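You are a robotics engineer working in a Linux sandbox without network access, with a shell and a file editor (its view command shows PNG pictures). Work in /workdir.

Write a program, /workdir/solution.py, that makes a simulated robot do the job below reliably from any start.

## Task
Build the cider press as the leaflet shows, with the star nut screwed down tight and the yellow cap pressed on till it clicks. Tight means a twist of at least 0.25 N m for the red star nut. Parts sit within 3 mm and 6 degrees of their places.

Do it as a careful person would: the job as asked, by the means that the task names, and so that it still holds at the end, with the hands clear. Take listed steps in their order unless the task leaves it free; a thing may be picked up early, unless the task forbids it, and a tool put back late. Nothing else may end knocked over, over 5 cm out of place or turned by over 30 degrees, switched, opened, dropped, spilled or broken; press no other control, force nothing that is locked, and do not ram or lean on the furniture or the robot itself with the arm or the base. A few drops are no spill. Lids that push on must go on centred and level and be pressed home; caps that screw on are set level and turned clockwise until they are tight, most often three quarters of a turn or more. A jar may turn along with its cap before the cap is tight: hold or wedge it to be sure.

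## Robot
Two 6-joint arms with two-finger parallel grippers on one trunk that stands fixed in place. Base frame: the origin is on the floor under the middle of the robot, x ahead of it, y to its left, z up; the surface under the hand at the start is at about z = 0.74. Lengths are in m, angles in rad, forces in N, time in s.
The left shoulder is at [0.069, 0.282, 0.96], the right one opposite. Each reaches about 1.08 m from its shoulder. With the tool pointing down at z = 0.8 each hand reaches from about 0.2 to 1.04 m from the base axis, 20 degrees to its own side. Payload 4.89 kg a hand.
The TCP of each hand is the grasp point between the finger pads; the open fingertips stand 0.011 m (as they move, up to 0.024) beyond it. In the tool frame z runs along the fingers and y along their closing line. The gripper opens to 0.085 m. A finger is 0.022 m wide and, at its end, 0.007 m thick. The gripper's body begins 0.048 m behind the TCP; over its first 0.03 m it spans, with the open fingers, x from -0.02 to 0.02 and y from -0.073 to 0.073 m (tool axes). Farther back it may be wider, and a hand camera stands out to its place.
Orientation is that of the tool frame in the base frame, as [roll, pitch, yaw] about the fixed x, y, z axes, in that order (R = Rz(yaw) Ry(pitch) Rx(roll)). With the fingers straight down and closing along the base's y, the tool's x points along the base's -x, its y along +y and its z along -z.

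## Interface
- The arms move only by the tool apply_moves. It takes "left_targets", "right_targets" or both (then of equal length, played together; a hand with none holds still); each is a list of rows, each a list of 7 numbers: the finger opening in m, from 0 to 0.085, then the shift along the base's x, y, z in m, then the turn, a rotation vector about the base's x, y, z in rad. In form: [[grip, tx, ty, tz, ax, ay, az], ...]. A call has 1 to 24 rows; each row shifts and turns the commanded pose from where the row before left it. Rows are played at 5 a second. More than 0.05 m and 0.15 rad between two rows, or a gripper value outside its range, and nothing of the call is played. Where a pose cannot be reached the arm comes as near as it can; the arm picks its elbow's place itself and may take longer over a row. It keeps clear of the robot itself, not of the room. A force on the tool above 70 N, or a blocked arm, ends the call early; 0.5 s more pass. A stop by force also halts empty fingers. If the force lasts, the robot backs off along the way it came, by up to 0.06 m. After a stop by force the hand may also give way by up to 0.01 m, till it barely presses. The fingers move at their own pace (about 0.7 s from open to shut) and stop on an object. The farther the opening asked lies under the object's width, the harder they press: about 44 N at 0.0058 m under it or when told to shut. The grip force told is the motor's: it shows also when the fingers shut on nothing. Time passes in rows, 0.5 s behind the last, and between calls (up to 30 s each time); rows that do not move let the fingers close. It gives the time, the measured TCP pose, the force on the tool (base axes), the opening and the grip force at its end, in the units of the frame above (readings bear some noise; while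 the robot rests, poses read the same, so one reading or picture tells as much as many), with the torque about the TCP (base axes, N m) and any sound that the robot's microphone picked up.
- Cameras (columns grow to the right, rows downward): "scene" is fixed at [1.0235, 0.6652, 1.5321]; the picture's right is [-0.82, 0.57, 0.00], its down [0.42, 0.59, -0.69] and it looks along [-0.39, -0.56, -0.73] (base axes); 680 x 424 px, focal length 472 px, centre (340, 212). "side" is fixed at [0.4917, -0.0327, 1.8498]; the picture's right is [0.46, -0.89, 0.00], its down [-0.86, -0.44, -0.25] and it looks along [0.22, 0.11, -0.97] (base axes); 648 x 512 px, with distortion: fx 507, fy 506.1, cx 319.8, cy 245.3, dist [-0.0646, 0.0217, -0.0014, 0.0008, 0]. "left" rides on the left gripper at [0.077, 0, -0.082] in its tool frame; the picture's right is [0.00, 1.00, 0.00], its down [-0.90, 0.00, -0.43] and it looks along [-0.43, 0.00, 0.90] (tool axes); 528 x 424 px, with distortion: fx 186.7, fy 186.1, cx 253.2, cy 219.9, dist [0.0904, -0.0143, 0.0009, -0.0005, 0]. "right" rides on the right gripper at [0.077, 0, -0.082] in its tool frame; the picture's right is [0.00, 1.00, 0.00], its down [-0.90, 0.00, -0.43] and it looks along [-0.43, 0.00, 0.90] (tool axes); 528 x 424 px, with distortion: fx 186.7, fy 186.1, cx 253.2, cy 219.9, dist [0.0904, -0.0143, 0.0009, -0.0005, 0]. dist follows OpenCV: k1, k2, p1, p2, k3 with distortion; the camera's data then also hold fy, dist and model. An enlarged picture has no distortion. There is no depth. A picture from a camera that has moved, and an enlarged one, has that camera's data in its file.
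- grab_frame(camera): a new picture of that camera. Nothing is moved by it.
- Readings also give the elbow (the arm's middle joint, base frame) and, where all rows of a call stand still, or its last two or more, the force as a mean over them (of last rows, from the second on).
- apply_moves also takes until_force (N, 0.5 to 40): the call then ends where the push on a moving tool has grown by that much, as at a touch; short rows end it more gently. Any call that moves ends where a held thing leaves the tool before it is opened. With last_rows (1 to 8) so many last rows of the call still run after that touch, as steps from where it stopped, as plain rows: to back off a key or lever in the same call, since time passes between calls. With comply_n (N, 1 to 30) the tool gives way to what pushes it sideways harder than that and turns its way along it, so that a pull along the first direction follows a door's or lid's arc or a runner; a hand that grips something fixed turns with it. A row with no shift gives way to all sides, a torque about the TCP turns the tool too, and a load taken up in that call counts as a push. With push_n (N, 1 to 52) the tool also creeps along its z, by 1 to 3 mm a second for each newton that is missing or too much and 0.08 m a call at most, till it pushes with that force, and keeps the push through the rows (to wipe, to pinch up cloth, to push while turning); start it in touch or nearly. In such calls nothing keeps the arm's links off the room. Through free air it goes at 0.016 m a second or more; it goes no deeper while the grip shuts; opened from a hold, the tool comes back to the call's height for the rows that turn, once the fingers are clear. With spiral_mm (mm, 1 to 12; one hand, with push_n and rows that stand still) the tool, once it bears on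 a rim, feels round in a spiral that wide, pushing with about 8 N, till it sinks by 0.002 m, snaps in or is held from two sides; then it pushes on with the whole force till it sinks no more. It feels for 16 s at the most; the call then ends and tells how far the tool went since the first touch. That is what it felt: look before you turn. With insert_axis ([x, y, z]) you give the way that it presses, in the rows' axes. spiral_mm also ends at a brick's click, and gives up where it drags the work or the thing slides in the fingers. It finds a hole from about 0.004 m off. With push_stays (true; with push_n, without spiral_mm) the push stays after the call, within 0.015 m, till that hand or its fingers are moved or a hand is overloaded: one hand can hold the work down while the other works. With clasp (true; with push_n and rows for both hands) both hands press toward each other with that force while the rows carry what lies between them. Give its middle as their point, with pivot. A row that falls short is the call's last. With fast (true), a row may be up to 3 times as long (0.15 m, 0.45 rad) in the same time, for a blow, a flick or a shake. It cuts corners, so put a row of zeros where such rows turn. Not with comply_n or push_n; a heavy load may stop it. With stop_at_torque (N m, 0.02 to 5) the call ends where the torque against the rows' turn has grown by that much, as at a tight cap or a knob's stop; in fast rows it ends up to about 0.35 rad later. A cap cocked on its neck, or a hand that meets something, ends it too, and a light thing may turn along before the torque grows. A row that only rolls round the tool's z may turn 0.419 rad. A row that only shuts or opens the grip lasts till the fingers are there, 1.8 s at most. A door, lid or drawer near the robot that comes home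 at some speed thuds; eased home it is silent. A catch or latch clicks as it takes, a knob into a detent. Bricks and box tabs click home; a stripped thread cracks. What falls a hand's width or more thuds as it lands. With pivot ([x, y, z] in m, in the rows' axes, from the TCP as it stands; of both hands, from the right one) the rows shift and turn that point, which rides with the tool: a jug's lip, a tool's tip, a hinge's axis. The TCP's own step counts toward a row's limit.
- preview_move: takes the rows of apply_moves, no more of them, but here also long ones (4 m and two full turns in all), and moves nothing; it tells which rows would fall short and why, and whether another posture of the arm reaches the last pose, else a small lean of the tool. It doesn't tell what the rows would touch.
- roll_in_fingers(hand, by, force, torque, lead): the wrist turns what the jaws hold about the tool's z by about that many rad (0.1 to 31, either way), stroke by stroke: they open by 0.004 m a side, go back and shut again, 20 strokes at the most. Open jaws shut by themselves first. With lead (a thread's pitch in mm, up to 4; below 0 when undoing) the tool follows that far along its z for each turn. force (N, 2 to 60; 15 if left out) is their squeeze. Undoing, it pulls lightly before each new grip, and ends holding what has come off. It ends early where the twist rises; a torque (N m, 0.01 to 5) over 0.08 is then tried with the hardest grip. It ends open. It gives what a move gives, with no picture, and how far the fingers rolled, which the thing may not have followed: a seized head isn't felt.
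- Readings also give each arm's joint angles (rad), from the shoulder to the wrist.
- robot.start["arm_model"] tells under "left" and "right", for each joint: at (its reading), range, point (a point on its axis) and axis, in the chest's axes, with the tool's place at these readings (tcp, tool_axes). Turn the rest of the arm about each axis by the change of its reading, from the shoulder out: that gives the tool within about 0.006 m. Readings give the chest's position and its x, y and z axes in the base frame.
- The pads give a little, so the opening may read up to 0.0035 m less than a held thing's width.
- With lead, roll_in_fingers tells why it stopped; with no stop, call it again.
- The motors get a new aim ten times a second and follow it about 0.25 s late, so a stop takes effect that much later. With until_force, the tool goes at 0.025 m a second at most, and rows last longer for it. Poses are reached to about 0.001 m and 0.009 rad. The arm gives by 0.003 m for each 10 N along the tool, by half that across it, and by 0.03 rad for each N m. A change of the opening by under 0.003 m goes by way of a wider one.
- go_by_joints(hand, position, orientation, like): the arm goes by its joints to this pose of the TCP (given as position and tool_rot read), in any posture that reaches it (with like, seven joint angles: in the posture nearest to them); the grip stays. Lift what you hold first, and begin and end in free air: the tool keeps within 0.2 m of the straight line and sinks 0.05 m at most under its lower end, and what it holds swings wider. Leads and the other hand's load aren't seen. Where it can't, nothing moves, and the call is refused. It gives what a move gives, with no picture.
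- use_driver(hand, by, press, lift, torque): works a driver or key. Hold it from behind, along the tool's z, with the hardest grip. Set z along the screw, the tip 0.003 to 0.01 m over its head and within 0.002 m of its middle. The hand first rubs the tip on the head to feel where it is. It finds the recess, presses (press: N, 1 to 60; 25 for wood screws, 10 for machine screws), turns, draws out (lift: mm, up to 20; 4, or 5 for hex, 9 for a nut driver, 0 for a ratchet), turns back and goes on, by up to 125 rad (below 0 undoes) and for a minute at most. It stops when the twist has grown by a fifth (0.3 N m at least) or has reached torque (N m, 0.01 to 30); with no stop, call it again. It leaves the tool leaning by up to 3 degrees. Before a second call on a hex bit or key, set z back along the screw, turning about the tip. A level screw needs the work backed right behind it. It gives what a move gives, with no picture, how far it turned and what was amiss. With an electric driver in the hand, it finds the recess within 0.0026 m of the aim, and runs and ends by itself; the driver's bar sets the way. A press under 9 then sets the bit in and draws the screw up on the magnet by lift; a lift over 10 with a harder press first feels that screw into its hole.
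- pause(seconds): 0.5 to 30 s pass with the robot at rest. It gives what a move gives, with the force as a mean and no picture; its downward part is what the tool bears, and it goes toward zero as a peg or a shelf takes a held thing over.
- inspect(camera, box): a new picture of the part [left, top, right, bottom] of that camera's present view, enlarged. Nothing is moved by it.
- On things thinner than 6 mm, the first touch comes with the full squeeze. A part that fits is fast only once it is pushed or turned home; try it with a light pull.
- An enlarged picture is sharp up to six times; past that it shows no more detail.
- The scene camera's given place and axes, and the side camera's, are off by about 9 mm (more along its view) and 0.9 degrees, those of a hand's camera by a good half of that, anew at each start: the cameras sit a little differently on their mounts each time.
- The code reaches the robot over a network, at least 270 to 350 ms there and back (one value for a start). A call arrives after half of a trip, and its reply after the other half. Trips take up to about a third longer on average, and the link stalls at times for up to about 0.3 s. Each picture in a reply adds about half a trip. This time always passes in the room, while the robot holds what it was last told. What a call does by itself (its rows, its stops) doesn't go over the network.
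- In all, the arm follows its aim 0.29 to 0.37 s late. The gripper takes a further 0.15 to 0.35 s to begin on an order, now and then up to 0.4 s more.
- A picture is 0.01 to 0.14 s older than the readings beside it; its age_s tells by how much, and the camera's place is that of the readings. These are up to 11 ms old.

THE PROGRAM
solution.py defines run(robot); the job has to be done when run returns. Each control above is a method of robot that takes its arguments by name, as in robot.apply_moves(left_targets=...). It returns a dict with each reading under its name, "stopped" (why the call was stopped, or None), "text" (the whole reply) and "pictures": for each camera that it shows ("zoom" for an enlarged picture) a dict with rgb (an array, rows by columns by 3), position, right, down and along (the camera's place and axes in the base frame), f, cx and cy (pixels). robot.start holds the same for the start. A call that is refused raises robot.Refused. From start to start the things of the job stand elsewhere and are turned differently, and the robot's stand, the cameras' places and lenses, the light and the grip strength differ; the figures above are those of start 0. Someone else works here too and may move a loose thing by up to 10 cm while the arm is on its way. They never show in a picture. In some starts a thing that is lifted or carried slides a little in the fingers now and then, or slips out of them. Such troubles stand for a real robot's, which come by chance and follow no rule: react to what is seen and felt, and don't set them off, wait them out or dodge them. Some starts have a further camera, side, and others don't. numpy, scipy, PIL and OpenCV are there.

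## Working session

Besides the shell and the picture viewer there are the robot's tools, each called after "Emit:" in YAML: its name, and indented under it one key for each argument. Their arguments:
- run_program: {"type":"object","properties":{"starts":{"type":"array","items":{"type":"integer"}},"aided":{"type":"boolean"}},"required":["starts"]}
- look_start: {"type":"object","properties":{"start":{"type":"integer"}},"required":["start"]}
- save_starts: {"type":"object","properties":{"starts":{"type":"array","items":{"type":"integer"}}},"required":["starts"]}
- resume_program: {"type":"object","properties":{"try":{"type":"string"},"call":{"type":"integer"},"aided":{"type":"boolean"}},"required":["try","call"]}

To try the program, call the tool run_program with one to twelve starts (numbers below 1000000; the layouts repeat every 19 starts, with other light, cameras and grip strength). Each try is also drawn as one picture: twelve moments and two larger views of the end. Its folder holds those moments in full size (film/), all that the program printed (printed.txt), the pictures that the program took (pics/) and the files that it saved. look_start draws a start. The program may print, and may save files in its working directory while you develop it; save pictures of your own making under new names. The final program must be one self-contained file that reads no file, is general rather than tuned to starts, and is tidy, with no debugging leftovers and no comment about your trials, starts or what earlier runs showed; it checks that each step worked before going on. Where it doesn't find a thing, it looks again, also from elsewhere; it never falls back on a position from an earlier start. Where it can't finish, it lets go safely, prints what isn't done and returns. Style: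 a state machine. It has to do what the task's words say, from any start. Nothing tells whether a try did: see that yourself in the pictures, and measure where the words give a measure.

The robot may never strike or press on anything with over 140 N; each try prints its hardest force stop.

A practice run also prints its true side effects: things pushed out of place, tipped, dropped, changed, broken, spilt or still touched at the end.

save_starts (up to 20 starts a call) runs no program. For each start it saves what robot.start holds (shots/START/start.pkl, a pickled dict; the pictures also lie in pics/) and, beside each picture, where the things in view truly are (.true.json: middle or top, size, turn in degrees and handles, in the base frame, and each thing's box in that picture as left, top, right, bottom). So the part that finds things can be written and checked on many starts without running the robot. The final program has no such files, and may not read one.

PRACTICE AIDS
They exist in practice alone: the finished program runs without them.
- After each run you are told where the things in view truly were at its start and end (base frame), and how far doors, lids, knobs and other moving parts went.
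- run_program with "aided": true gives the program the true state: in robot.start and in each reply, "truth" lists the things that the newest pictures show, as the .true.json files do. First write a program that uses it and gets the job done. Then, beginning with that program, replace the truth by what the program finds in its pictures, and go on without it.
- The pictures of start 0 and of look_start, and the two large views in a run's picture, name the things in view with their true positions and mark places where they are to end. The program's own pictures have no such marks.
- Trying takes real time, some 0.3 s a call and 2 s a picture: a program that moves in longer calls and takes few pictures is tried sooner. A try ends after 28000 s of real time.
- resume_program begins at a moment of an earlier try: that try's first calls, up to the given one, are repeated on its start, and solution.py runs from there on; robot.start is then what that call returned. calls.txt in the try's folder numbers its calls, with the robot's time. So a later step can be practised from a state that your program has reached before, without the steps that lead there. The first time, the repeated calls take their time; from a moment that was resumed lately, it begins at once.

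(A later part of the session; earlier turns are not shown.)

```bash
cd /workdir; cat src/e_steps.py; sed -n 1,269p src/d_arm.py
```

```text
# ---------------------------------------------------------------- steps and grasps

Grasp = namedtuple("Grasp", "tool width opening early cost")
Move = namedtuple("Move", "arm grasp taken seated")

# A part, its seat and how it gets there. turns are the ways in which it may sit, entries the
# heights above the seat at which it may first touch something, and gate is the shift from the
# seat to where it is brought first, clear of everything.
Step = namedtuple("Step", "name body seat turns entries gate grasps")

# The upward part of the tool's z when the fingers come in as flat as they may.
FLATTEST = -0.45

# Where a fallen part can be pinched: a point, the closing line through it, and the width.
PINCHES = {
    STRAINER: [((0, 0, 0.026), Y, 0.012), ((0, 0, 0.011), Y, 0.028)],
    FOOT: [((0.061, 0, 0.008), X, 0.022)],
    STAVE: [((0, 0, height), line, width) for height in (0.088, 0.068, 0.05)
            for line, width in ((Y, 0.029), (X, 0.011))],
    HOOP: [((along, 0, 0.008), Y, 0.018) for along in (0.087, -0.087)]
    + [(at[:3, 3] + 0.011 * Z, at[:3, 0], 0.017) for at in around(4, 0.065, 45 * DEG)],
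    PLATE: [((0, 0, 0.072), Y, 0.034)],
    BLOCK: [((along, 0, 0.011), line, width) for along in (0, 0.035) for line, width in ((Y, 0.036), (Z, 0.022))],
    THRUST: [((0, 0, 0.005), Y, 0.034)],
    NUT: [((0, 0, 0.015), Y, 0.076), ((0, 0, 0.011), Z, 0.022)]
    + [(at[:3, 3] + 0.016 * Z, at[:3, 1], 0.01) for at in around(4, 0.03)],
    CAP: [((0, 0, 0.009), Y, 0.0196)]}


def grasps(at, width, depth, tilts, headings=(0,), slack=0.014, early=0.0, cost=0.0):
    """Ways to pinch a part from above, with the pads' hold centred below a point of its top.

    A positive tilt points the fingers along the heading, with the camera low behind them.
    early is how far above its seat the part has to be let go.
    """
    pad = np.array(list(itertools.product(np.linspace(-0.011, 0.011, 12), [0], np.linspace(-0.037, 0, 20))))
    found = []
    for heading, tilt in itertools.product(headings, tilts):
        hand = spin(y=-tilt * DEG) @ DOWN
        points = carry(hand, pad + (0, 0, fingertip(width)))
        rise = -depth - points[:, 2].min()
        along = -points[points[:, 2] + rise < 0, 0].mean()
        found.append(Grasp(pose_of(at, (0, 0, heading * DEG)) @ shift(along, 0, rise) @ hand,
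                           width, min(OPEN, width + slack), early, cost + abs(tilt) / 60))
    return found


def withdrawn(tool, distance):
    """The tool's pose after it has risen by this distance without moving along its closing line."""
    return pose_of(unit(Z - tool[:3, 1] * tool[2, 1]) * distance) @ tool


def usable(ways, pose, scene):
    """Those of the grasps that come from above and keep the gripper clear of the table and the scene."""
    return [grasp for grasp in ways if (pose @ grasp.tool)[2, 2] < FLATTEST and all(
        clearance(gripper(grasp.opening), withdrawn(pose @ grasp.tool, distance), [BENCH, *scene], 0.001) > 0.0003
        for distance in ((0, 0.012, 0.025, 0.04) if scene else (0,)))]


def pinches(body, pose):
    """A fallen part's pinches in the base frame, each with a cost. A small part can be taken from any side."""
    for (at, line, width), flip in itertools.product(PINCHES[body], body.flips):
        yield carry(pose @ flip, np.array(at)), (pose @ flip)[:3, :3] @ line, width, 0.0
    if body.radius < 0.025:
        middle = carry(pose, body.middle)
        for line in (turn[:3, 0] for turn in around(12, first=bearing_of(pose))[:6]):
            reach = (carry(pose, body.hull) - middle) @ line
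            yield middle + line * (reach.max() + reach.min()) / 2, line, np.ptp(reach), 1.5


def grasps_as_it_lies(body, pose, scene):
    """Ways to pinch a part from above, in whatever pose it is."""
    found = []
    for at, (x, y, z), width, cost in pinches(body, pose):
        frame = inv(pose) @ pose_of(at, (0, 0, np.arctan2(-x, y))) @ spin(x=np.arctan2(z, np.hypot(x, y)))
        for depth, slack, extra in ((0.015, 0.014, 0.0), (0.009, 0.014, 0.3), (0.009, 0.007, 0.6))[:1 if cost else 3]:
            found += [grasp._replace(tool=frame @ grasp.tool) for grasp in
                      grasps((0, 0, 0.005), width, depth, range(-56, 57, 8), (0, 180), slack, cost=cost + extra)]
    return usable(found, pose, [(body, pose), *scene])


def leaflet_steps():
    slanted = (0, 15, -15, 30, -30)
    stave_grasps = [grasp for along in (0.0, 0.004, -0.004) for tilt in (30, 36, 42, -30, -36, -42) for grasp in grasps(
        (0, along, 0.1), 0.011, 0.02, [tilt], [90], slack=0.010, cost=50 * abs(along) + 1.2 * (tilt < 0))]

    def step(name, body, seat, entries, ways, gate=None):
        return Step(name, body, seat, body.turns, entries, shift(z=entries[0] + 0.012) if gate is None else gate, ways)

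    def threaded(name, body, height, ways, *entries):
        return step(name, body, shift(z=height), [SPINDLE_TOP - height, SHOULDER + 0.002 - height, *entries], ways)

    return [
        step("strainer", STRAINER, SPOUT @ shift(z=0.0345), [0.0205, 0.01],
             grasps((0, 0, 0.0335), 0.012, 0.012, slanted)),
        step("foot ring", FOOT, shift(z=FLOOR), [0.006],
             grasps((0.061, 0, 0.016), 0.022, 0.0125, (-36, -42, 36, 42), (90, -90), slack=0.01, early=0.0035),
             shift(z=0.183)),
        *(step("stave", STAVE, slot @ shift(z=FLOOR), [0.016], stave_grasps, shift(0.02, 0, 0.112)) for slot in SLOTS),
        step("top hoop", HOOP, shift(z=0.132), [0.013],
             grasps((0.089, 0, 0.016), 0.018, 0.013, slanted)
             + grasps((0.089, 0, 0.016), 0.018, 0.013, slanted, [180], cost=1.0), shift(z=0.096)),
        threaded("pressing plate", PLATE, 0.061,
                 grasps((0, 0, 0.089), 0.034, 0.024, (24, 30, 36, -24, -30, -36), slack=0.01, early=0.002), 0.087),
        threaded("pressure block", BLOCK, 0.150, grasps((0, 0, 0.022), 0.036, 0.015, slanted)),
        threaded("thrust ring", THRUST, 0.172, grasps((0, 0, 0.010), 0.034, 0.008, slanted)),
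        threaded("star nut", NUT, 0.182, grasps((0, 0, 0.0215), 0.076, 0.014, [0], early=0.01)),
        threaded("yellow cap", CAP, 0.206, grasps((0, 0, 0.018), 0.0196, 0.014, slanted, early=0.001))]


def rests(body, pose):
    """Ways to put a fallen part down: upright, leaning so little that it rights itself, on its side, as it lies."""
    tipping = unit(np.array([pose[2, 1], -pose[2, 0], 0])) * np.arctan2(body.upper[0], body.middle[2])
    leaning = [pose_of(turn=tipping * part) for part in (0.3, 0.55) if body.round]
    sides = [spin(y=angle * DEG) @ turn for angle in (90, 107)[:1 + body.round]
             for turn in around(2, first=45 * DEG * (body is NUT))]
    return [*body.flips, *leaning, *sides, pose_of(turn=turn_of(pose))]


def can_be_raised(pose, arms, scene):
    """Whether a hand could come at a lying part from its top end, as it must to stand it up."""
    hand = pose_of(pose[:3, 3], bearing_of(pose) * Z) @ shift(0.025, 0, 0.02) @ spin(y=0.85) @ DOWN
    return any(easiest(arm, Grasp(hand, 0.028, 0.048, 0.0, 0.0), [HERE], 0.05 * Z, scene)[0] < 1.5 for arm in arms)


def detour(body, spot, rest, ways, arms, scene):
    """The step that puts a part down on the table, turned from upright by rest."""
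    seat = shift(*spot, TABLE)
    rest = shift(z=-carry(rest, body.hull)[:, 2].min()) @ pose_of(-carry(rest, body.middle) * (1, 1, 0)) @ rest
    turns = [turn @ rest for turn in around(ROUND)]
    if body.round and lean_of(rest) > 1:
        turns = [turn for turn in turns if can_be_raised(seat @ turn, arms, scene)] or turns
    return Step("detour", body, seat, turns, [0.0], shift(z=0.025), usable(ways, seat @ rest, []))


def drags(body, pose, scene):
    """Steps that draw a part along under the shut fingertips, those that free it most first."""
    middle = carry(pose, body.middle)
    points = carry(pose, filling(body)[:20] * 0.7 + body.middle) + (0, 0, 1)
    points[:, 2] -= body.crossings(carry(inv(pose), points), np.tile(-pose[2, :3], (len(points), 1)))[0].min(1)
    touches = [Grasp(inv(pose) @ shift(*point) @ turn @ spin(y=tilt) @ DOWN @ shift(z=-fingertip(0)), 0.0, 0.0, 0.0,
                     20 * norm((point - middle)[:2]) + abs(tilt))
               for point in points[np.isfinite(points[:, 2])] for turn in around(8) for tilt in (0, 0.3, -0.3)]
    touches = usable(touches, pose, scene)

    def freedom(way):
        rooms = [[clearance(body, shift(*way * part) @ pose, [thing], 0.05) for thing in scene]
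                 for part in (0, 0.3, 0.6, 1)]
        return sum(rooms[-1]) - 20 * np.maximum(0, np.minimum(0, rooms[0]) - rooms).sum() - 0.1 * norm(way)

    ways = [at[:3, 3] for length in (0.02, 0.06) for at in around(16, length)]
    return [Step("drag", body, shift(*way) @ pose, [HERE], [0.0], shift(z=0.025), touches)
            for way in sorted(ways, key=freedom, reverse=True)]


def misplacement(body, pose, seat):
    """How far a part is from a seat: sideways, in height and in angle."""
    relative = min((inv(seat) @ pose @ turn for turn in body.alike), key=lambda pose: norm(turn_of(pose)))
    angle = lean_of(relative) if body.round or body is NUT else norm(turn_of(relative))
    return np.array([norm(relative[:2, 3]), np.abs(carry(relative, body.hull) - body.hull)[:, 2].max(), angle])


def awkwardness(joints):
    elbow, pitch, lean, roll = joints[2:]
    return (0.15 * abs(roll) + 2 * max(0, abs(roll) - 2.4) + 3 * max(0, 0.6 - elbow)
            + 3 * max(0, elbow - 2.3) + 0.3 * abs(lean) + 0.5 * max(0, pitch))


def easiest(arm, grasp, poses, rise, scene):
    """The cost and the number of the pose at which the arm can best hold a part and shift it by rise."""
    options = []
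    for number, tool in enumerate(pose @ grasp.tool for pose in poses):
        postures = [arm.solve(offset @ tool) for offset in (HERE, pose_of(rise)) if tool[2, 2] < FLATTEST]
        if postures and all(joints is not None for joints in postures):
            options.append((max(map(awkwardness, postures)), number, postures[0]))
    best = (np.inf, None)
    for cost, number, joints in sorted(options, key=lambda option: option[0]):
        if cost < best[0]:
            room = min(arm.room(joints, scene, width, 0.005) for width in (grasp.width, grasp.opening))
            if room > 0.0003:
                best = min(best, (cost + 250 * (0.005 - room), number))
    return best


def plan_move(arms, step, starts, seat, scene, failed=()):
    """Chooses the arm and the grasp, one of the part's like poses and the turn at which it is seated.

    No starts are given for a part that is already held.
    """
    best, least = None, np.inf
    seats = [seat @ turn for turn in step.turns]
    for arm, grasp in sorted(itertools.product(arms, step.grasps), key=lambda pair: pair[1].cost):
        cost = grasp.cost + 2 * max(0, -arm.side * (starts or seats)[0][1, 3]) + sum(
            0.2 + 0.8 * np.allclose(grasp.tool, move.grasp.tool) for move in failed if move.arm is arm)
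        if cost >= least:
            continue
        picking, taken = easiest(arm, grasp, starts, 0.05 * Z, scene) if starts else (0, None)
        if cost + picking >= least:
            continue
        placing, seated = easiest(arm, grasp, [shift(z=grasp.early) @ pose for pose in seats],
                                  seat[:3, :3] @ step.gate[:3, 3] - grasp.early * Z, scene)
        if cost + picking + placing < least:
            best, least = Move(arm, grasp, taken, step.turns[seated]), cost + picking + placing
    return best


# ---------------------------------------------------------------- arms

UPPER_ARM, FOREARM, WRIST_SIDE, WRIST_AHEAD, HAND = 0.425, 0.392, 0.134, 0.1, 0.242
ROW_SHIFT, ROW_TURN, MAX_ROWS = 0.045, 0.135, 24
# The greatest swing toward the other arm, bend of the elbow, side lean and roll.
LIMITS = np.array([1.03, 2.7, 1.0, 2.8])
STILL = np.zeros(6)


class Trouble(Exception):
    """Something did not go as planned; the state machine decides what follows."""


class NoWay(Trouble):
    """A move was not begun, for want of reach or room."""


def eased(length):
    """Fractions of a way of so many rows, with a gentle start and end."""
    count = int(np.ceil(length + min(1.2, length)))
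    ranks = np.arange(count) + 0.5
    speeds = np.minimum(1, np.minimum(ranks, count - ranks) / 1.25)
    return np.cumsum(speeds) / speeds.sum()


def rows_for(change):
    return max(norm(change[:3]) / ROW_SHIFT, norm(change[3:]) / ROW_TURN, 1e-6)


class Rig:
    """The robot and its newest readings."""

    def __init__(self, robot):
        self.robot, self.now, self.heard = robot, dict(robot.start), []
        self.arms = [Arm(self, "left", 1), Arm(self, "right", -1)]

    def call(self, control, **arguments):
        try:
            reply = getattr(self.robot, control)(**arguments)
        except self.robot.Refused as refusal:
            raise Trouble(f"the robot refused: {refusal}") from refusal
        self.now.update(reply)
        self.heard += [line for line in reply["text"].splitlines() if "heard" in line]
        return reply

    def clicked(self):
        return any("snap" in line or "click" in line for line in self.heard)

    def play(self, moves, **options):
        """Plays each arm's rows together and tells why they ended early, if they did."""
        count = max(map(len, moves.values()))
        calls = -(-count // MAX_ROWS)
        for part in np.array_split(np.arange(count), calls):
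            targets = {f"{arm.name}_targets": [[float(arm.grip), *map(float, rows[k] if k < len(rows) else STILL)]
                                               for k in part] for arm, rows in moves.items()}
            self.call("apply_moves", **targets, **options)
            for arm in moves:
                arm.check_load()
            if self.now["stopped"]:
                return self.now["stopped"]
        return None


class Arm:
    """One arm with its gripper and camera.

    Its joints are swing, shoulder, elbow and the tool's pitch, side lean and roll.
    """

    def __init__(self, rig, name, side):
        self.rig, self.name, self.side = rig, name, side
        self.base = np.array([0.06, 0.42 * side, 0.96])
        self.rest = shift(0.40, 0.68 * side, 1.16) @ spin(z=0.5 * side) @ DOWN
        self.optics = rig.now["pictures"][name]
        self.lens = Lens()
        self.grip = OPEN
        self.load, self.hold, self.held_width = None, None, None

    def reading(self, name):
        return np.array(self.rig.now[f"{self.name}_{name}"], float)

    @property
    def pose(self):
        return pose_of(self.reading("position"), Rotation.from_euler("xyz", self.reading("tool_rot")).as_rotvec())

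    @property
    def width(self):
        return float(np.clip(self.reading("width"), 0, OPEN))

    @property
    def roll(self):
        return self.solve(self.pose, slack=0.5)[5]

    def heading(self, point):
        """The direction in which the arm reaches for a point."""
        reach = point[:2] - self.base[:2]
        return np.arctan2(reach[1], reach[0]) + self.side * np.arcsin(min(1, WRIST_SIDE / norm(reach)))

    def solve(self, pose, slack=0.0):
        """The joints for a tool pose, or None if it is out of reach."""
        wrist = pose[:3, 3] - HAND * pose[:3, 2]
        swing = self.heading(wrist)
        back = spin(z=-swing)[:3, :3]
        axes, (ahead, _, up) = back @ (pose @ DOWN)[:3, :3], back @ (wrist - self.base)
        pitch, lean, roll = np.arctan2(axes[0, 2], axes[2, 2]), -np.arcsin(axes[1, 2]), np.arctan2(*axes[1, :2])
        ahead, up = ahead - WRIST_AHEAD * np.cos(pitch), up + WRIST_AHEAD * np.sin(pitch)
        cosine = (ahead ** 2 + up ** 2 - UPPER_ARM ** 2 - FOREARM ** 2) / (2 * UPPER_ARM * FOREARM)
        elbow = np.arccos(np.clip(cosine, -1, 1))
        if elbow < 0.3 - 2 * slack or (LIMITS + slack < (-self.side * swing, elbow, abs(lean), abs(roll))).any():
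            return None
        shoulder = np.arctan2(ahead, up) - np.arctan2(FOREARM * np.sin(elbow), UPPER_ARM + FOREARM * np.cos(elbow))
        return np.array([swing, shoulder, elbow, pitch, lean, roll])

    def frames(self, joints):
        """The tool's pose and points along the forearm and the wrist."""
        swing, shoulder, elbow, pitch, lean, roll = joints
        bend = UPPER_ARM * np.array([np.sin(shoulder), 0, np.cos(shoulder)])
        end = bend + FOREARM * np.array([np.sin(shoulder + elbow), 0, np.cos(shoulder + elbow)])
        across = end - (0, self.side * WRIST_SIDE, 0)
        wrist = across + WRIST_AHEAD * np.array([np.cos(pitch), 0, -np.sin(pitch)])
        base = pose_of(self.base, (0, 0, swing))
        tool = base @ pose_of(wrist, (0, pitch, 0)) @ spin(x=lean) @ spin(z=roll) @ DOWN @ shift(z=HAND)
        chain = [(bend + end) / 2, end, across, wrist]
        return tool, carry(base, np.vstack([np.linspace(a, b, 5) for a, b in zip(chain, chain[1:])]))

    def room(self, joints, scene, width, limit=0.02, loaded=False):
        """How far the arm, and its load if asked, stays from the things of a scene."""
        tool, bones = self.frames(joints)
        for thing, place in [*scene, BENCH]:
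            limit = min(limit, thing.distance(carry(inv(place), bones), 0.1) - 0.065)
        scene = [*scene, BENCH, TRUNK]
        limit = clearance(gripper(width), tool, scene, limit)
        return clearance(self.load, tool @ self.hold, scene, limit) if loaded and self.load else limit

    def reachable(self, pose):
        """The pose, drawn toward the arm's base as far as its reach requires."""
        inward = np.r_[unit(self.base[:2] - pose[:2, 3]), 0]
        for distance in np.arange(0, 0.4, 0.015):
            nearer = pose_of(inward * distance) @ pose
            if self.solve(nearer) is not None:
                return nearer
        return None

    def routes(self, start, goal):
        """Ways between two postures, from the straight one to ever higher and wider ones."""
        yield [start, goal]
        ends = [self.frames(joints)[0] for joints in (start, goal)]
        top = max(end[2, 3] for end in ends)
        for swerve in (0.0, 0.1, -0.1, 0.2, -0.2):
            for height in np.arange(top, max(top + 0.05, 1.26), 0.03):
                raised = [self.reachable(shift(z=height - end[2, 3]) @ end) for end in ends]
                if all(pose is not None for pose in raised):
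                    first, last = (self.solve(pose) for pose in raised)
                    detour = [(first + last) / 2 + (swerve * self.side, 0, 0, 0, 0, 0)] if swerve else []
                    yield [start, first, *detour, last, goal]

    def route(self, start, goal, scene):
        """The postures of a way that keeps clear of the scene."""
        width = self.width if self.load else max(self.width, self.grip)
        ends = [(self.frames(joints)[0][:3, 3], self.room(joints, scene, width, loaded=True))
                for joints in (start, goal)]
        best, least = None, -np.inf
        for corners in self.routes(start, goal):
            margin = 0.0
            samples = np.vstack([np.linspace(a, b, int(2.5 * self.length(a, b)) + 2)[1:]
                                 for a, b in zip(corners, corners[1:])])[:-1]
            for joints in samples[np.argsort(np.arange(len(samples)) % 5, kind="stable")]:
                place = self.frames(joints)[0][:3, 3]
                wanted = min(0.018, *(room - 0.004 + 0.3 * norm((place - end)[:2]) for end, room in ends))
                spare = self.room(joints, scene, width, loaded=True) - wanted
                margin = min(margin, spare / np.clip(wanted, 0.002, 0.012))
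                if margin <= least:
                    break
            if margin > least:
                best, least = corners, margin
            if least >= 0:
                break
        if least < -1:
            raise NoWay(f"the {self.name} arm finds no clear way")
        return best

    def length(self, start, goal):
        """How many rows a straight way between two postures takes."""
        poses = [self.frames(joints)[0] for joints in np.linspace(start, goal, 9)]
        return 8 * max(rows_for(gap(a, b)) for a, b in zip(poses, poses[1:]))

    def rows_to(self, pose, scene):
        start, goal = self.solve(self.pose, slack=0.5), self.solve(pose, slack=0.1)
        if start is None or goal is None:
            raise NoWay(f"a place is out of the {self.name} arm's reach")
        corners = self.route(start, goal, scene)
        poses = [self.pose] + [self.frames(a + (b - a) * part)[0] for a, b in zip(corners, corners[1:])
                               if norm(b - a) > 1e-4 for part in eased(self.length(a, b))]
        return [gap(a, b) for a, b in zip(poses, poses[1:])]

    def play(self, rows, **options):
        stop = self.rig.play({self: rows}, **options)
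        if stop and not options:
            raise Trouble(f"the {self.name} arm was stopped: {stop}")
        return stop

    def travel(self, pose, scene):
        """Goes to a pose by a clear way and comes to rest there."""
        self.play(self.rows_to(pose, scene) + [STILL] * 2)
        if norm(gap(self.pose, pose)[:3]) > 0.012:
            raise Trouble(f"the {self.name} arm fell short of its aim")

    def glide(self, *poses, pace=1.0, rest=1):
        """Goes straight from pose to pose."""
        rows = []
        for start, end in zip((self.pose, *poses), poses):
            change = gap(start, end)
            rows += [change * part for part in np.diff(eased(rows_for(change) / pace), prepend=0)]
        self.play(rows + [STILL] * rest)

    def turn(self, angle, **options):
        """Turns about the vertical, anticlockwise as seen from above."""
        count = int(abs(angle) / ROW_TURN) + 1
        return self.play([(0, 0, 0, 0, 0, angle / count)] * count, **options)

    def feel_down(self, steps, force, aside=(0, 0)):
        """Sinks by these steps, the first of them slanted; true if a touch of that force ended it."""
        rows = np.outer(steps, (0, 0, -1, 0, 0, 0))
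        rows[0, :2] = aside
        return bool(self.play(rows, until_force=force))

    def set_grip(self, width):
        self.grip = width
        self.play([STILL])

    def close_on(self, least, most):
        self.set_grip(0.0)
        if not least < self.width < most:
            raise Trouble("the fingers did not close on it")

    def take(self, body):
        self.load, self.held_width = body, self.width

    def let_go(self, width):
        self.load = None
        self.set_grip(width)

    def check_load(self):
        if self.load and (self.width < self.held_width - 0.006 or "left the tool" in (self.rig.now["stopped"] or "")):
            self.load = None
            raise Trouble(f"the {self.name} hand lost what it held")

    def picture(self, points):
        """An enlarged picture that shows these points."""
        local = carry(inv(self.pose @ self.lens.mount), points)
        rays = np.clip(local[:, :2] / np.maximum(local[:, 2:], 0.02), -1.2, 1.2)
        optics, size = self.optics, np.array(self.optics["rgb"].shape[1::-1])
        pixels = rays * (1 + optics["dist"][0] * dot(rays, rays))[:, None] * optics["f"] + (optics["cx"], optics["cy"])
        half = size / 2 * np.clip(((np.ptp(pixels, axis=0) + 8) / size).max(), 1 / 6, 0.8)
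        middle = np.clip((pixels.min(0) + pixels.max(0)) / 2, half, size - half)
        reply = self.rig.call("inspect", camera=self.name, box=[int(edge) for edge in (*middle - half, *middle + half)])
        return View(reply["pictures"]["zoom"], self.lens, self.pose, self.width)

    def look_at(self, point, radius, height, scene, turn=0.0, lean=0.0):
        """Goes above a point and takes a picture of its surroundings."""
        for extra in (0.0, 0.04, 0.08, 0.13):
            pose = self.reachable(pose_of(point, (0, 0, self.heading(point) + turn)) @ spin(y=-lean)
                                  @ shift(z=height + extra) @ DOWN)
            if pose is not None and self.room(self.solve(pose), scene, OPEN) >= 0.02:
                self.play(self.rows_to(pose, scene) + [STILL] * 2)
                return self.picture(point + np.c_[polygon(radius, 12), np.zeros(12)])
        raise NoWay(f"the {self.name} camera finds no place to look from")
```

```bash
cd /workdir; cat src/b_vision.py; cat src/z_dev.py; cat build.py; ls dev runs
```

```text
# ---------------------------------------------------------------- fitting shapes to pictures

COLOURS = {name: np.log(np.add(rgb, 10.0)) for name, rgb in dict(
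    table=(115, 118, 122), iron=(58, 59, 62), steel=(165, 168, 172), paper=(215, 215, 215),
    red=(175, 50, 50), wood=(190, 145, 95), brass=(190, 158, 50), yellow=(235, 210, 60)).items()}
GREY = np.full(3, 1 / 3)
TRIALS = np.r_[np.zeros((1, 6)), np.random.default_rng(0).normal(size=(1500, 6))]

# score tells how well the edges agree, proof the same for those that show each shift and turn.
Fit = namedtuple("Fit", "pose score seen information proof", defaults=(0.0, 0, np.zeros((6, 6)), np.zeros(6)))
Edges = namedtuple("Edges", "points normals steps response weights")


@lru_cache(None)
def cue(inside, outside):
    """Weights of log colour that tell one tint from another, 1 for the usual contrast."""
    if inside == outside or "steel" in (inside, outside) or {inside, outside} == {"iron", "table"}:
        return np.zeros(3)
    contrast = COLOURS[inside] - COLOURS[outside]
    weights = contrast - 0.9 * contrast.mean()
    return weights / (weights @ contrast)


class View:
    """An enlarged picture of a hand camera, with the hand's pose at that moment."""

    def __init__(self, picture, lens, tool, width):
        self.lens, self.tool, self.width = lens, tool, width
        self.focal, self.centre = picture["f"], np.array([picture["cx"], picture["cy"]])
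        self.levels = {0: np.log(picture["rgb"].astype(np.float32) + 10)}
        self.size = np.array(picture["rgb"].shape[1::-1])

    @property
    def camera(self):
        return self.tool @ self.lens.mount

    def project(self, points):
        local = carry(inv(self.camera), points)
        return local[..., :2] / np.maximum(local[..., 2:], 1e-3) * self.focal + self.centre

    def shows(self, points, border=3):
        pixels = self.project(points)
        return ((pixels > border) & (pixels < self.size - 1 - border)).all(-1)

    def colours(self, points, blur=0):
        if blur not in self.levels:
            self.levels[blur] = cv2.GaussianBlur(self.levels[0], (0, 0), blur / 2)
        return self.sample(self.levels[blur], points)

    def sample(self, image, points):
        pixels = self.project(points).astype(np.float32)
        return cv2.remap(image, pixels, None, cv2.INTER_LINEAR, borderMode=cv2.BORDER_REPLICATE)

    def visible_edges(self, body, pose, scene):
        """Points on the edges in view, their directions and outward normals, cues and weights."""
        eye = self.camera[:3, 3]
        sight = unit(carry(inv(pose), eye) - body.points)
        front, side = dot(body.face, sight), dot(body.other, sight)
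        outline = (front > 0) != (side > 0)
        crease = (front > 0) & (side > 0) & body.sharp & (body.chamfer < 0.0014)
        across = np.abs(dot(body.along, sight)) < 0.96
        keep = np.flatnonzero((outline | crease) & across & self.shows(carry(pose, body.points)))
        outline, face, other, sight = outline[keep], body.face[keep], body.other[keep], sight[keep]
        normals = unit(np.cross(body.along[keep], sight))
        normals *= np.sign(dot(normals, np.where(outline[:, None], face + other, other)))[:, None]
        inset = body.chamfer[keep] * np.minimum(dot(normals, face), dot(normals, other))
        points = body.points[keep] - (normals * (inset * outline)[:, None]
                                      + (face + other) * (body.chamfer[keep] * ~outline / 2)[:, None])
        probes = carry(pose, body.points[keep] + 0.0007 * np.where(outline[:, None], normals, face + other))
        hidden = np.zeros(len(keep), bool)
        behind, depth = np.full(len(keep), "table", "U6"), np.full(len(keep), -np.inf)
        for side in (-0.002, 0.0025):
            rays = (carry(pose, points + side * normals) - eye) @ self.tool[:3, :3]
            hidden |= np.isfinite(fingers(self.width).crossings(self.lens.mount[None, :3, 3], rays)[0]).any(1)
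        rays = unit(eye - probes)
        for thing, place in [(body, pose), *scene]:
            if not len(keep) or norm(np.cross(rays, carry(place, thing.middle) - eye), axis=1).min() > thing.radius:
                continue
            enter, lengths = thing.crossings(carry(inv(place), probes), rays @ place[:3, :3])
            hidden |= ((lengths > 0.0025) & (enter < norm(eye - probes, axis=1)[:, None])).any(1)
            lengths[lengths > 0.0025] = -np.inf
            nearer = lengths.max(1) > depth
            behind[nearer] = thing.solid_tints[lengths.argmax(1)][nearer]
            depth = np.maximum(depth, lengths.max(1))
        tints = body.tints[keep]
        cues = np.array([cue(*pair) for pair in zip(tints, np.where(outline, behind, tints))]).reshape(-1, 3)
        cues[body.dark[keep] & ~cues.any(1)] = 1.6 * GREY
        cues[body.dark[keep] & (behind == "table")] = 1.6 * GREY
        weights = np.where(cues.any(1), 1.0, np.where(outline, 0.6, 0.35))
        turn = pose[:3, :3].T
        return [values[~hidden] for values in
                (carry(pose, points), body.along[keep] @ turn, normals @ turn, cues, weights)]

    def render(self, scene):
        """The range and the tint of the known things, for each fourth pixel."""
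        pixels = np.dstack(np.meshgrid(*(np.arange(1.5, length, 4) for length in self.size)))
        rays = unit(np.dstack([(pixels - self.centre) / self.focal, np.ones(pixels.shape[:2])])) @ self.camera[:3, :3].T
        eye = self.camera[:3, 3]
        ranges, tints = np.full(rays.shape[:2], 9.0), np.full(rays.shape[:2], "table", "U6")
        for body, pose in [*scene, (fingers(self.width), self.tool)]:
            near = norm(np.cross(rays, carry(pose, body.middle) - eye), axis=2) < body.radius
            enter = np.abs(body.crossings(carry(inv(pose), eye)[None], rays[near] @ pose[:3, :3])[0])
            tints[near] = np.where(enter.min(1) < ranges[near], body.solid_tints[enter.argmin(1)], tints[near])
            ranges[near] = np.minimum(ranges[near], enter.min(1))
        return ranges, tints

    def measure(self, body, pose, scene, span):
        """How much the picture looks like each edge of the body, along the edge's normal."""
        points, along, normals, cues, weights = self.visible_edges(body, pose, scene)
        if not len(points):
            return None
        pixel = carry(inv(self.camera), points)[:, 2] / self.focal
        steps = np.maximum(span / 12, 0.7 * pixel)
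        offsets = (np.arange(-15, 16) * steps[:, None])[..., None] * normals[:, None]
        blur = int(min(8, np.median(steps / pixel)))
        profile = sum(self.colours((points + along * steps[:, None] * tap)[:, None] + offsets, blur)
                      for tap in (-2.5, 0, 2.5)) / 3
        fall = -5 * ndimage.gaussian_filter1d(profile, 1.1, axis=1, order=1, mode="nearest")
        response = np.where(cues.any(1)[:, None], dot(fall, cues[:, None]), 2.2 * np.abs(fall @ GREY))
        return Edges(points, normals, steps, np.maximum(response, 0), weights)


def fit(views, body, pose, freedom, span, scene=(), frame=None):
    """Moves a body till its edges lie on those of the pictures.

    freedom gives the expected shifts and turns about the axes of frame (the base's
    axes at the body if left out), span how far off the edges may be at first.
    """
    frame = pose_of(pose[:3, 3]) if frame is None else frame
    sigma = np.r_[np.maximum(freedom, 1e-7), 0.00012]
    start, twist, fine = inv(frame) @ pose, np.zeros(7), 0
    while fine < 3:
        pivot = frame @ pose_of(twist[:3])
        pose = pivot @ pose_of(turn=twist[3:6]) @ start
        found = [edges for edges in (view.measure(body, pose, scene, span) for view in views) if edges]
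        if sum(len(edges.points) for edges in found) < 8:
            return Fit(pose)
        points, normals, steps, response, weights = map(np.concatenate, zip(*found))
        normals = normals @ pivot[:3, :3]
        slopes = np.c_[normals, np.cross(carry(inv(pivot), points), normals), weights > 0.5]
        rows = np.arange(len(points))
        if span > 0.0012:
            twist[:6] += search(slopes[:, :6], steps, response, weights, twist[:6], sigma[:6], span)
            span /= 2
            continue
        fine += 1
        inner = response[:, 1:-1]
        peaks = np.tanh(2 * inner) * (inner >= response[:, :-2]) * (inner > response[:, 2:])
        best = 1 + (peaks * np.exp(-0.5 * (np.arange(-14, 15) * fine / 9) ** 2)).argmax(1)
        before, peak, after = (response[rows, best + k] for k in (-1, 0, 1))
        between = np.clip((after - before) / (4 * peak - 2 * before - 2 * after + 1e-9), -0.5, 0.5)
        offsets = (best - 15 + between) * steps
        noise = np.hypot(0.00015, 0.6 * steps)
        trust = weights * np.tanh(2 * peak) ** 2 * min(1, 60 * len(found) / weights.sum()) / noise ** 2
        change = np.r_[np.zeros(6), twist[6]]
        for _ in range(5):
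            robust = trust / (1 + ((offsets - slopes @ change) / noise) ** 2)
            information = slopes.T @ (slopes * robust[:, None])
            change = np.linalg.solve(information + np.diag(sigma ** -2),
                                     slopes.T @ (robust * offsets) - np.r_[twist[:6], 0] / sigma ** 2)
        twist = np.r_[twist[:6] + change[:6], change[6]]
    agreement = np.tanh(3 * peak) * np.exp(-0.125 * ((offsets - slopes @ change) / noise) ** 2)
    information = information[:6, :6] - np.outer(information[:6, 6], information[6, :6]) / (
        information[6, 6] + sigma[6] ** -2)
    leverage = (slopes[:, :6] * weights[:, None]) ** 2 + 1e-12
    return Fit(frame @ pose_of(twist[:3], twist[3:6]) @ start, np.average(agreement, weights=weights ** 2),
               len(points), information, agreement @ leverage / leverage.sum(0))


def search(slopes, steps, response, weights, twist, sigma, span):
    """The change of pose, of many tried, that puts the most edges on a response."""
    chosen = slice(None, None, len(steps) // 300 + 1)
    slopes, steps, weights = slopes[chosen], steps[chosen], weights[chosen]
    reward = ndimage.gaussian_filter1d(np.tanh(2 * response[chosen]), 0.8, axis=1)
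    reward = (reward - reward.mean(1, keepdims=True)) * (weights / weights.sum())[:, None]
    reward[:, [0, -1]] = 0
    spread = np.linalg.cholesky(inv(slopes.T @ slopes / len(steps) / (0.3 * span) ** 2 + np.diag(sigma ** -2)))
    best = np.zeros(6)
    for scale, count in ((1, None), (0.35, 500), (0.15, 300)):
        trials = best + scale * TRIALS[:count] @ spread.T
        columns = np.clip(np.rint(trials @ slopes.T / steps).astype(int) + 15, 0, 30)
        strain = (twist + trials) / sigma
        scores = reward[np.arange(len(steps)), columns].sum(1) - 0.004 * dot(strain, strain)
        best = trials[scores.argmax()]
    return best


def lying(offset, turn=0.0, height=0.0):
    """The freedom of a thing that rests on a level surface."""
    return np.array([offset, offset, height, 0, 0, turn])


def seen_in_fingers(view, body, pose, scene, height_known):
    """The pose of a held body: as it was gripped or, if the picture speaks against that, as it has slid."""
    pads = view.tool @ shift(z=fingertip(view.width) - 0.008)
    pads = pads @ spin(y=np.arctan2(-pads[2, 0], -pads[2, 2]))
    firm, sag, swing = np.array([0.0006, 0.0004, 0.0004, 0.006, 0.008, 0.006]), np.eye(6)[2], np.eye(6)[4]
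    slides = [] if height_known else [(0.004 * sag, 0.008, 0.15)]
    slides += [(0.08 * swing, 0.012, 0.05 if height_known else 0.15),
               (np.array([0.003, 0, 0 if height_known else 0.003, 0, 0.15, 0]), 0.02, 0.25)]

    def trial(freedom, span, doubt):
        found = fit([view], body, pose, firm + freedom, span, scene, pads)
        strain = (twist_of(inv(pads) @ found.pose @ inv(pose) @ pads) / (firm + freedom))[::2]
        merit = 0.7 * found.proof[[2, 4]].mean() + 0.3 * found.score
        return merit - doubt - 0.02 * strain @ strain, found.seen, found.pose if merit > 0.42 else pose

    trials = [trial(0, 0.002, 0)]
    merit, seen, _ = trials[0]
    if height_known or merit < 0.6:
        trials += [trial(*slide) for slide in slides]
    return max(trials, key=lambda trial: trial[0] - (trial[1] < 0.7 * seen))[2]


class Lens:
    """Where a hand's camera sits on its tool."""

    def __init__(self):
        self.mount = CAMERA


def calibrate(views, pan):
    """Finds the mount of a camera from views of the pan; gives the pan's pose, or None if the views disagree.

    Views that fit much worse than the others, as in glare, are left out.
    """
    lens, usual = views[0].lens, np.r_[0.005, 0.005, 0.008, [0.7 * DEG] * 3]
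    for span, share in ((0.012, 0.85), (0.003, 0.6), (0.002, 0.6)):
        freedom = np.r_[[span] * 3, [min(0.012, span * 2)] * 2, span * 8]
        fits = [(view, fit([view], PAN, pan, freedom, span)) for view in views]
        least = max(0.3, share * np.median([found.score for _, found in fits]))
        sights = [(view, inv(view.camera) @ found.pose, inv(view.camera) @ pose_of(found.pose[:3, 3]),
                   np.linalg.cholesky(found.information + 1e-6 * np.eye(6)).T)
                  for view, found in fits if found.score > least]
        first = twist_of(inv(CAMERA) @ lens.mount)

        def adopt(values):
            twist = first + values[6:]
            lens.mount = CAMERA @ pose_of(twist[:3], twist[3:])
            return pose_of(values[:3]) @ pan @ spin(*values[3:6])

        def misfit(values):
            place = adopt(values)
            errors = [root @ twist_of(inv(view.camera @ frame) @ place @ inv(view.camera @ seen) @ view.camera @ frame)
                      for view, seen, frame, root in sights]
            return np.concatenate([*errors, [(place[2, 3] - TABLE) / 0.002], place[:2, 2] / 0.002,
                                   (first + values[6:]) / usual])

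        pan = adopt(least_squares(misfit, np.zeros(12), x_scale=0.01, loss="soft_l1", f_scale=3).x)
    fits = [fit([view], PAN, pan, lying(0), 0) for view in views]
    agreed = min(found.score for found in fits) > 0.4 and np.mean([found.proof[5] for found in fits]) > 0.45
    return pan if agreed and (abs(twist_of(inv(CAMERA) @ lens.mount)) < 4 * usual).all() else None
# ================= development only =================
import re, pickle, time, traceback, base64, zlib
np.set_printoptions(precision=2, suppress=True, linewidth=200)
_LOG = []
_FITS = []
_VIEWS = {}
_BODIES = {v: k for k, v in list(globals().items()) if isinstance(v, Body)}
_DEV = dict(n=0, clock=0, truth=[], job=None, setup=None, resume=None)
_print = print
def log(*a):
    _LOG.append(' '.join(map(str, a)))
def print(*a):
    log('PRINT', *a); _print('%d' % _DEV['n'], *a)
def _p(p):
    return '[%.1f %.1f %.1f y%.1f l%.1f]' % (*(p[:3, 3] * 1e3), yaw_of(p) / DEG, lean_of(p) / DEG)
def _tw(t):
    return '(%.1f %.1f %.1f | %.1f %.1f %.1f)' % (*(t[:3] * 1e3), *(t[3:] / DEG))
class _Robot:
    def __init__(s, r):
        s.r, s.start, s.Refused = r, r.start, r.Refused
    def __getattr__(s, name):
        def call(**kw):
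            _DEV['n'] += 1
            if _DEV['n'] > _DEV.get('cap', 900) or time.process_time() > 1200: raise RuntimeError('dev cap')
            rep = getattr(s.r, name)(**kw)
            if rep.get('truth') is not None and rep.get('pictures'): _DEV['truth'] = rep['truth']
            if name == 'inspect':
                if _DEV['n'] < 4: log(list(rep))
                return rep
            for h in ('left', 'right'):
                if h + '_targets' in kw or kw.get('hand') == h:
                    rows = np.array(kw.get(h + '_targets', [[0] * 7]))
                    opts = {k: v for k, v in kw.items() if 'targets' not in k}
                    text = rep['text']
                    extra = ' '.join(l for l in text.split('\n') if not l.startswith(('left_', 'right_', 'chest', 'clock')) and 'joints allow' not in l)
                    extra = extra.replace('the force on the tool changed by as much as was asked', 'FORCE').replace('the torque grew by the amount asked', 'TORQUE').replace('stopped in ', '')
                    extra = re.sub(r'; the commanded pose[^.]*?(\.\s|$)', ' ', re.sub(r'\((left|right) hand\)', '', extra))[:200]
                    log('  #%d t%.0f %s %s n%d g%.0f sum%s %s -> %s y%.1f w%.1f gf%.0f F%s T%s %s' % (
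                        _DEV['n'], rep['clock'], name[:5], h[0], len(rows), rows[-1, 0] * 1e3, _tw(rows[:, 1:].sum(0)), opts or '',
                        np.round(np.array(rep[h + '_position']) * 1e3, 1), rep[h + '_tool_rot'][2] / DEG, rep[h + '_width'] * 1e3, rep[h + '_grasp_force'],
                        np.array(rep[h + '_contact_force']), np.array(rep[h + '_wrist_torque']), extra))
            _DEV['clock'] = rep.get('clock', 0)
            return rep
        return call
_view_init = View.__init__
def _vi(s, *a):
    _view_init(s, *a); s.n = _DEV['n']; _VIEWS[s.n] = (s.lens, s.tool, s.width)
View.__init__ = _vi
_group_init = Group.__init__
def _gi(s, origin, things):
    _group_init(s, origin, things); s.items = [(_BODIES[b], inv(origin) @ p) for b, p in things]
Group.__init__ = _gi
_fit = fit
_TN = dict(PAN='pan', FOOT='foot', STAVE='stave', HOOP='hoop', PLATE='plate', BLOCK='block', THRUST='thrust')
def fit(views, body, pose, freedom, span, scene=(), frame=None):
    f = _fit(views, body, pose, freedom, span, scene, frame)
    items = getattr(body, 'items', None) or [(_BODIES[body], np.eye(4))]
    name = items[0][0]
    _FITS.append(dict(views=[(v.n, v.lens.mount, v.width) for v in views], items=items, start=pose, pose=f.pose, score=f.score, freedom=freedom, span=span,
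                      frame=frame, scene=[(_BODIES[b], p) for b, p in scene], state=_DEV.get('state')))
    if _DEV.get('state') not in ('survey', 'calibrate', 'take_stock') and not _DEV.get('quiet'):
        tr = ''
        c = carry(f.pose, globals()[name].middle)
        T = [t for t in _DEV['truth'] if name in _TN and _TN[name] in t['name'] and views[-1].n == _DEV['n']]
        if T:
            t = min(T, key=lambda t: norm(t['centre'] - c)); tr = 'truth-fit %s yaw %s tilt %s' % (np.round((t['centre'] - c) * 1e3, 1), t['yaw'], t['tilt'])
        d = gap(pose, f.pose) if frame is None else twist_of(inv(frame) @ f.pose @ inv(pose) @ frame)
        log('  #%d fit %s%s s%.2f%s n%d %s d%s %s' % (views[0].n, name, '+%d' % (len(items) - 1) if len(items) > 1 else '', f.score, '' if frame is None else ' p%.2f' % f.proof[[2, 4]].mean(), f.seen, _p(f.pose), _tw(d), tr))
    return f
_feel = Arm.feel_down
def _fd(s, *a):
    r = _feel(s, *a); j = _DEV['job']
    if s.load and j.goal:
        log('     height %.1f off %s' % (j.height() * 1e3, _tw(gap(j.seat() @ j.move.seated, s.pose @ s.hold))))
    return r
Arm.feel_down = _fd
def _wrap(name):
    f = getattr(Job, name)
    def g(s):
        _DEV['state'] = name
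        log('== %s %s  #%d t%.0f cpu%.0f' % (name, s.part.step.name if s.goal else '', _DEV['n'], _DEV['clock'], time.process_time()))
        r = f(s)
        if name in ('take_stock', 'calibrate'):
            log([(_BODIES[t.body], None if t.pose is None else _p(t.pose)) for t in (s.pan, s.rack, s.leaflet, *s.parts) if t.body is not STAVE])
            log([_tw(twist_of(inv(CAMERA) @ a.lens.mount)) for a in s.rig.arms])
            if name == 'take_stock' and _DEV['setup']: return _DEV['setup'](s) or r
        return r
    g.__name__ = name
    setattr(Job, name, g)
for _n in ('survey', 'calibrate', 'take_stock', 'find', 'pick', 'place', 'screw', 'audit', 'align', 'start_thread', 'press', 'release', 'check', 'recover', 'finish', 'tighten', 'put_down', 'give_up', 'put_off', 'drag'):
    if hasattr(Job, _n): _wrap(_n)
_locate = Volume.locate
_LOCS = []
def _lc(s, body, hints=()):
    _DEV['quiet'] = True; n0 = len(_FITS); t0 = time.process_time()
    r = _locate(s, body, hints)
    _DEV['quiet'] = False; del _FITS[n0:]
    name = _BODIES[body]
    T = [t for t in _DEV['truth'] if name in _TN and _TN[name] in t['name']]
    _LOCS.append(dict(views=[v.n for v in s.views], name=name, scene=[(_BODIES[b], p) for b, p in s.scene], hints=list(hints), lower=s.lower, upper=s.points[-1, -1, -1], cell=s.cell,
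                      results=[(f.pose, f.score, f.seen) for f in r], truth=T))
    log('  #%d LOCATE%d %s cpu%.0f' % (_DEV['n'], len(_LOCS) - 1, name, time.process_time() - t0), *['s%.2f n%d %s' % (f.score, f.seen, _p(pose_of(carry(f.pose, body.middle), turn_of(f.pose)))) for f in r[:3]])
    if T and r:
        t = min(T, key=lambda t: norm(t['centre'] - carry(r[0].pose, body.middle))); log('     truth', np.round(np.array(t['centre']) * 1e3), t['yaw'], t['tilt'])
    return r
Volume.locate = _lc
_seated = Job.is_seated
def _is(s, p):
    log('     misplacement', p.step.name, misplacement(p.body, p.pose, s.seat_of(p)) * (1e3, 1e3, 1 / DEG)); return _seated(s, p)
Job.is_seated = _is
_cal = calibrate
def calibrate(*a):
    r = _cal(*a); log('  calibration', r is not None); return r
_plan = plan_move
def plan_move(*a, **k):
    m = _plan(*a, **k)
    log('  plan', a[1].name, 'none' if not m else '')
    if m: log('     ', m.arm.name, 'tilt %.0f w%.0f early %.1f' % (np.degrees(np.arcsin(-m.grasp.tool[2, 0])), m.grasp.width * 1e3, m.grasp.early * 1e3))
    return m
def run(robot):
    try:
        job = _DEV['job'] = Job(_Robot(robot))
        job.run()
    except Exception:
        print(traceback.format_exc()[-900:])
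    finally:
        _print('end t%.0f calls %d' % (_DEV['clock'], _DEV['n']))
        open('log.txt', 'w').write('\n'.join(_LOG) + '\n')
        pickle.dump(_FITS, open('fits.pkl', 'wb')); pickle.dump(_LOCS, open('locs.pkl', 'wb'))
        pickle.dump({n: (l.mount, t, w) for n, (l, t, w) in _VIEWS.items()}, open('views.pkl', 'wb'))
import sys,glob
src=''.join(open(f).read() for f in sorted(glob.glob('/workdir/src/[a-y]_*.py')))
open('/workdir/dev/core.py','w').write(src)
if len(sys.argv)>1:
    if sys.argv[1]!='final': src+='\n\n'+open('/workdir/src/z_dev.py').read()+'\n'+(open(sys.argv[1]).read() if sys.argv[1]!='dev' else '')
    open('/workdir/solution.py','w').write(src)
dev:
c13.pkl
core.py
drop.py
ed.py
exbase.py
final_022.py
final_025.py
kin.py
last.py
ld.py
m1.pkl
m1.py
m2.py
m3.py
m4.py
m5.py
meas.py
p1.py
p13.pkl
pg.py
pl.py
rev.pkl
slide.py
src_008
src_015
src_016
src_019
src_021
src_022
src_023
t1.py
t10.py
t11.py
t12.py
t13.py
t14.py
t2.py
t20.py
t21.py
t22.py
t23.py
t24.py
t25.py
t26.py
t27.py
t28.py
t29.py
t3.py
t30.py
t31.py
t32.py
t33.py
t34.py
t35.py
t36.py
t37.py
t38.py
t4.py
t5.py
t6.py
t7.py
t8.py
t9.py
vt.py
x1.py
x10.py
x11.py
x2.py
x3.py
x4.py
x5.py
x6.py
x7.py
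x8.py
x9.py

runs:
002_start13
003_start13
004_start13
005_start19
005_start21
005_start25
005_start27
005_start33
005_start35
006_start0
006_start1
006_start16
006_start4
006_start5
006_start6
007_start24
008_start20
008_start32
008_start38
008_start54
010_start38
011_start20
011_start38
012_start20
013_start38
014_start38
015_start14
015_start7
016_start16
016_start3
017_start16
017_start3
017_start5
017_start6
018_start15
018_start17
019_start10
019_start2
019_start8
019_start9
020_start10
020_start8
021_start2
021_start8
022_start1011
022_start1012
022_start1018
022_start1019
023_start1996
023_start1998
023_start2002
023_start2006
023_start2009
023_start2013
024_start2006
024_start2013
025_start3002
025_start3004
025_start3008
025_start3010
025_start3011
025_start3012
025_start3015
025_start3017
025_start3018
025_start3019
026_start3011
027_start9
```

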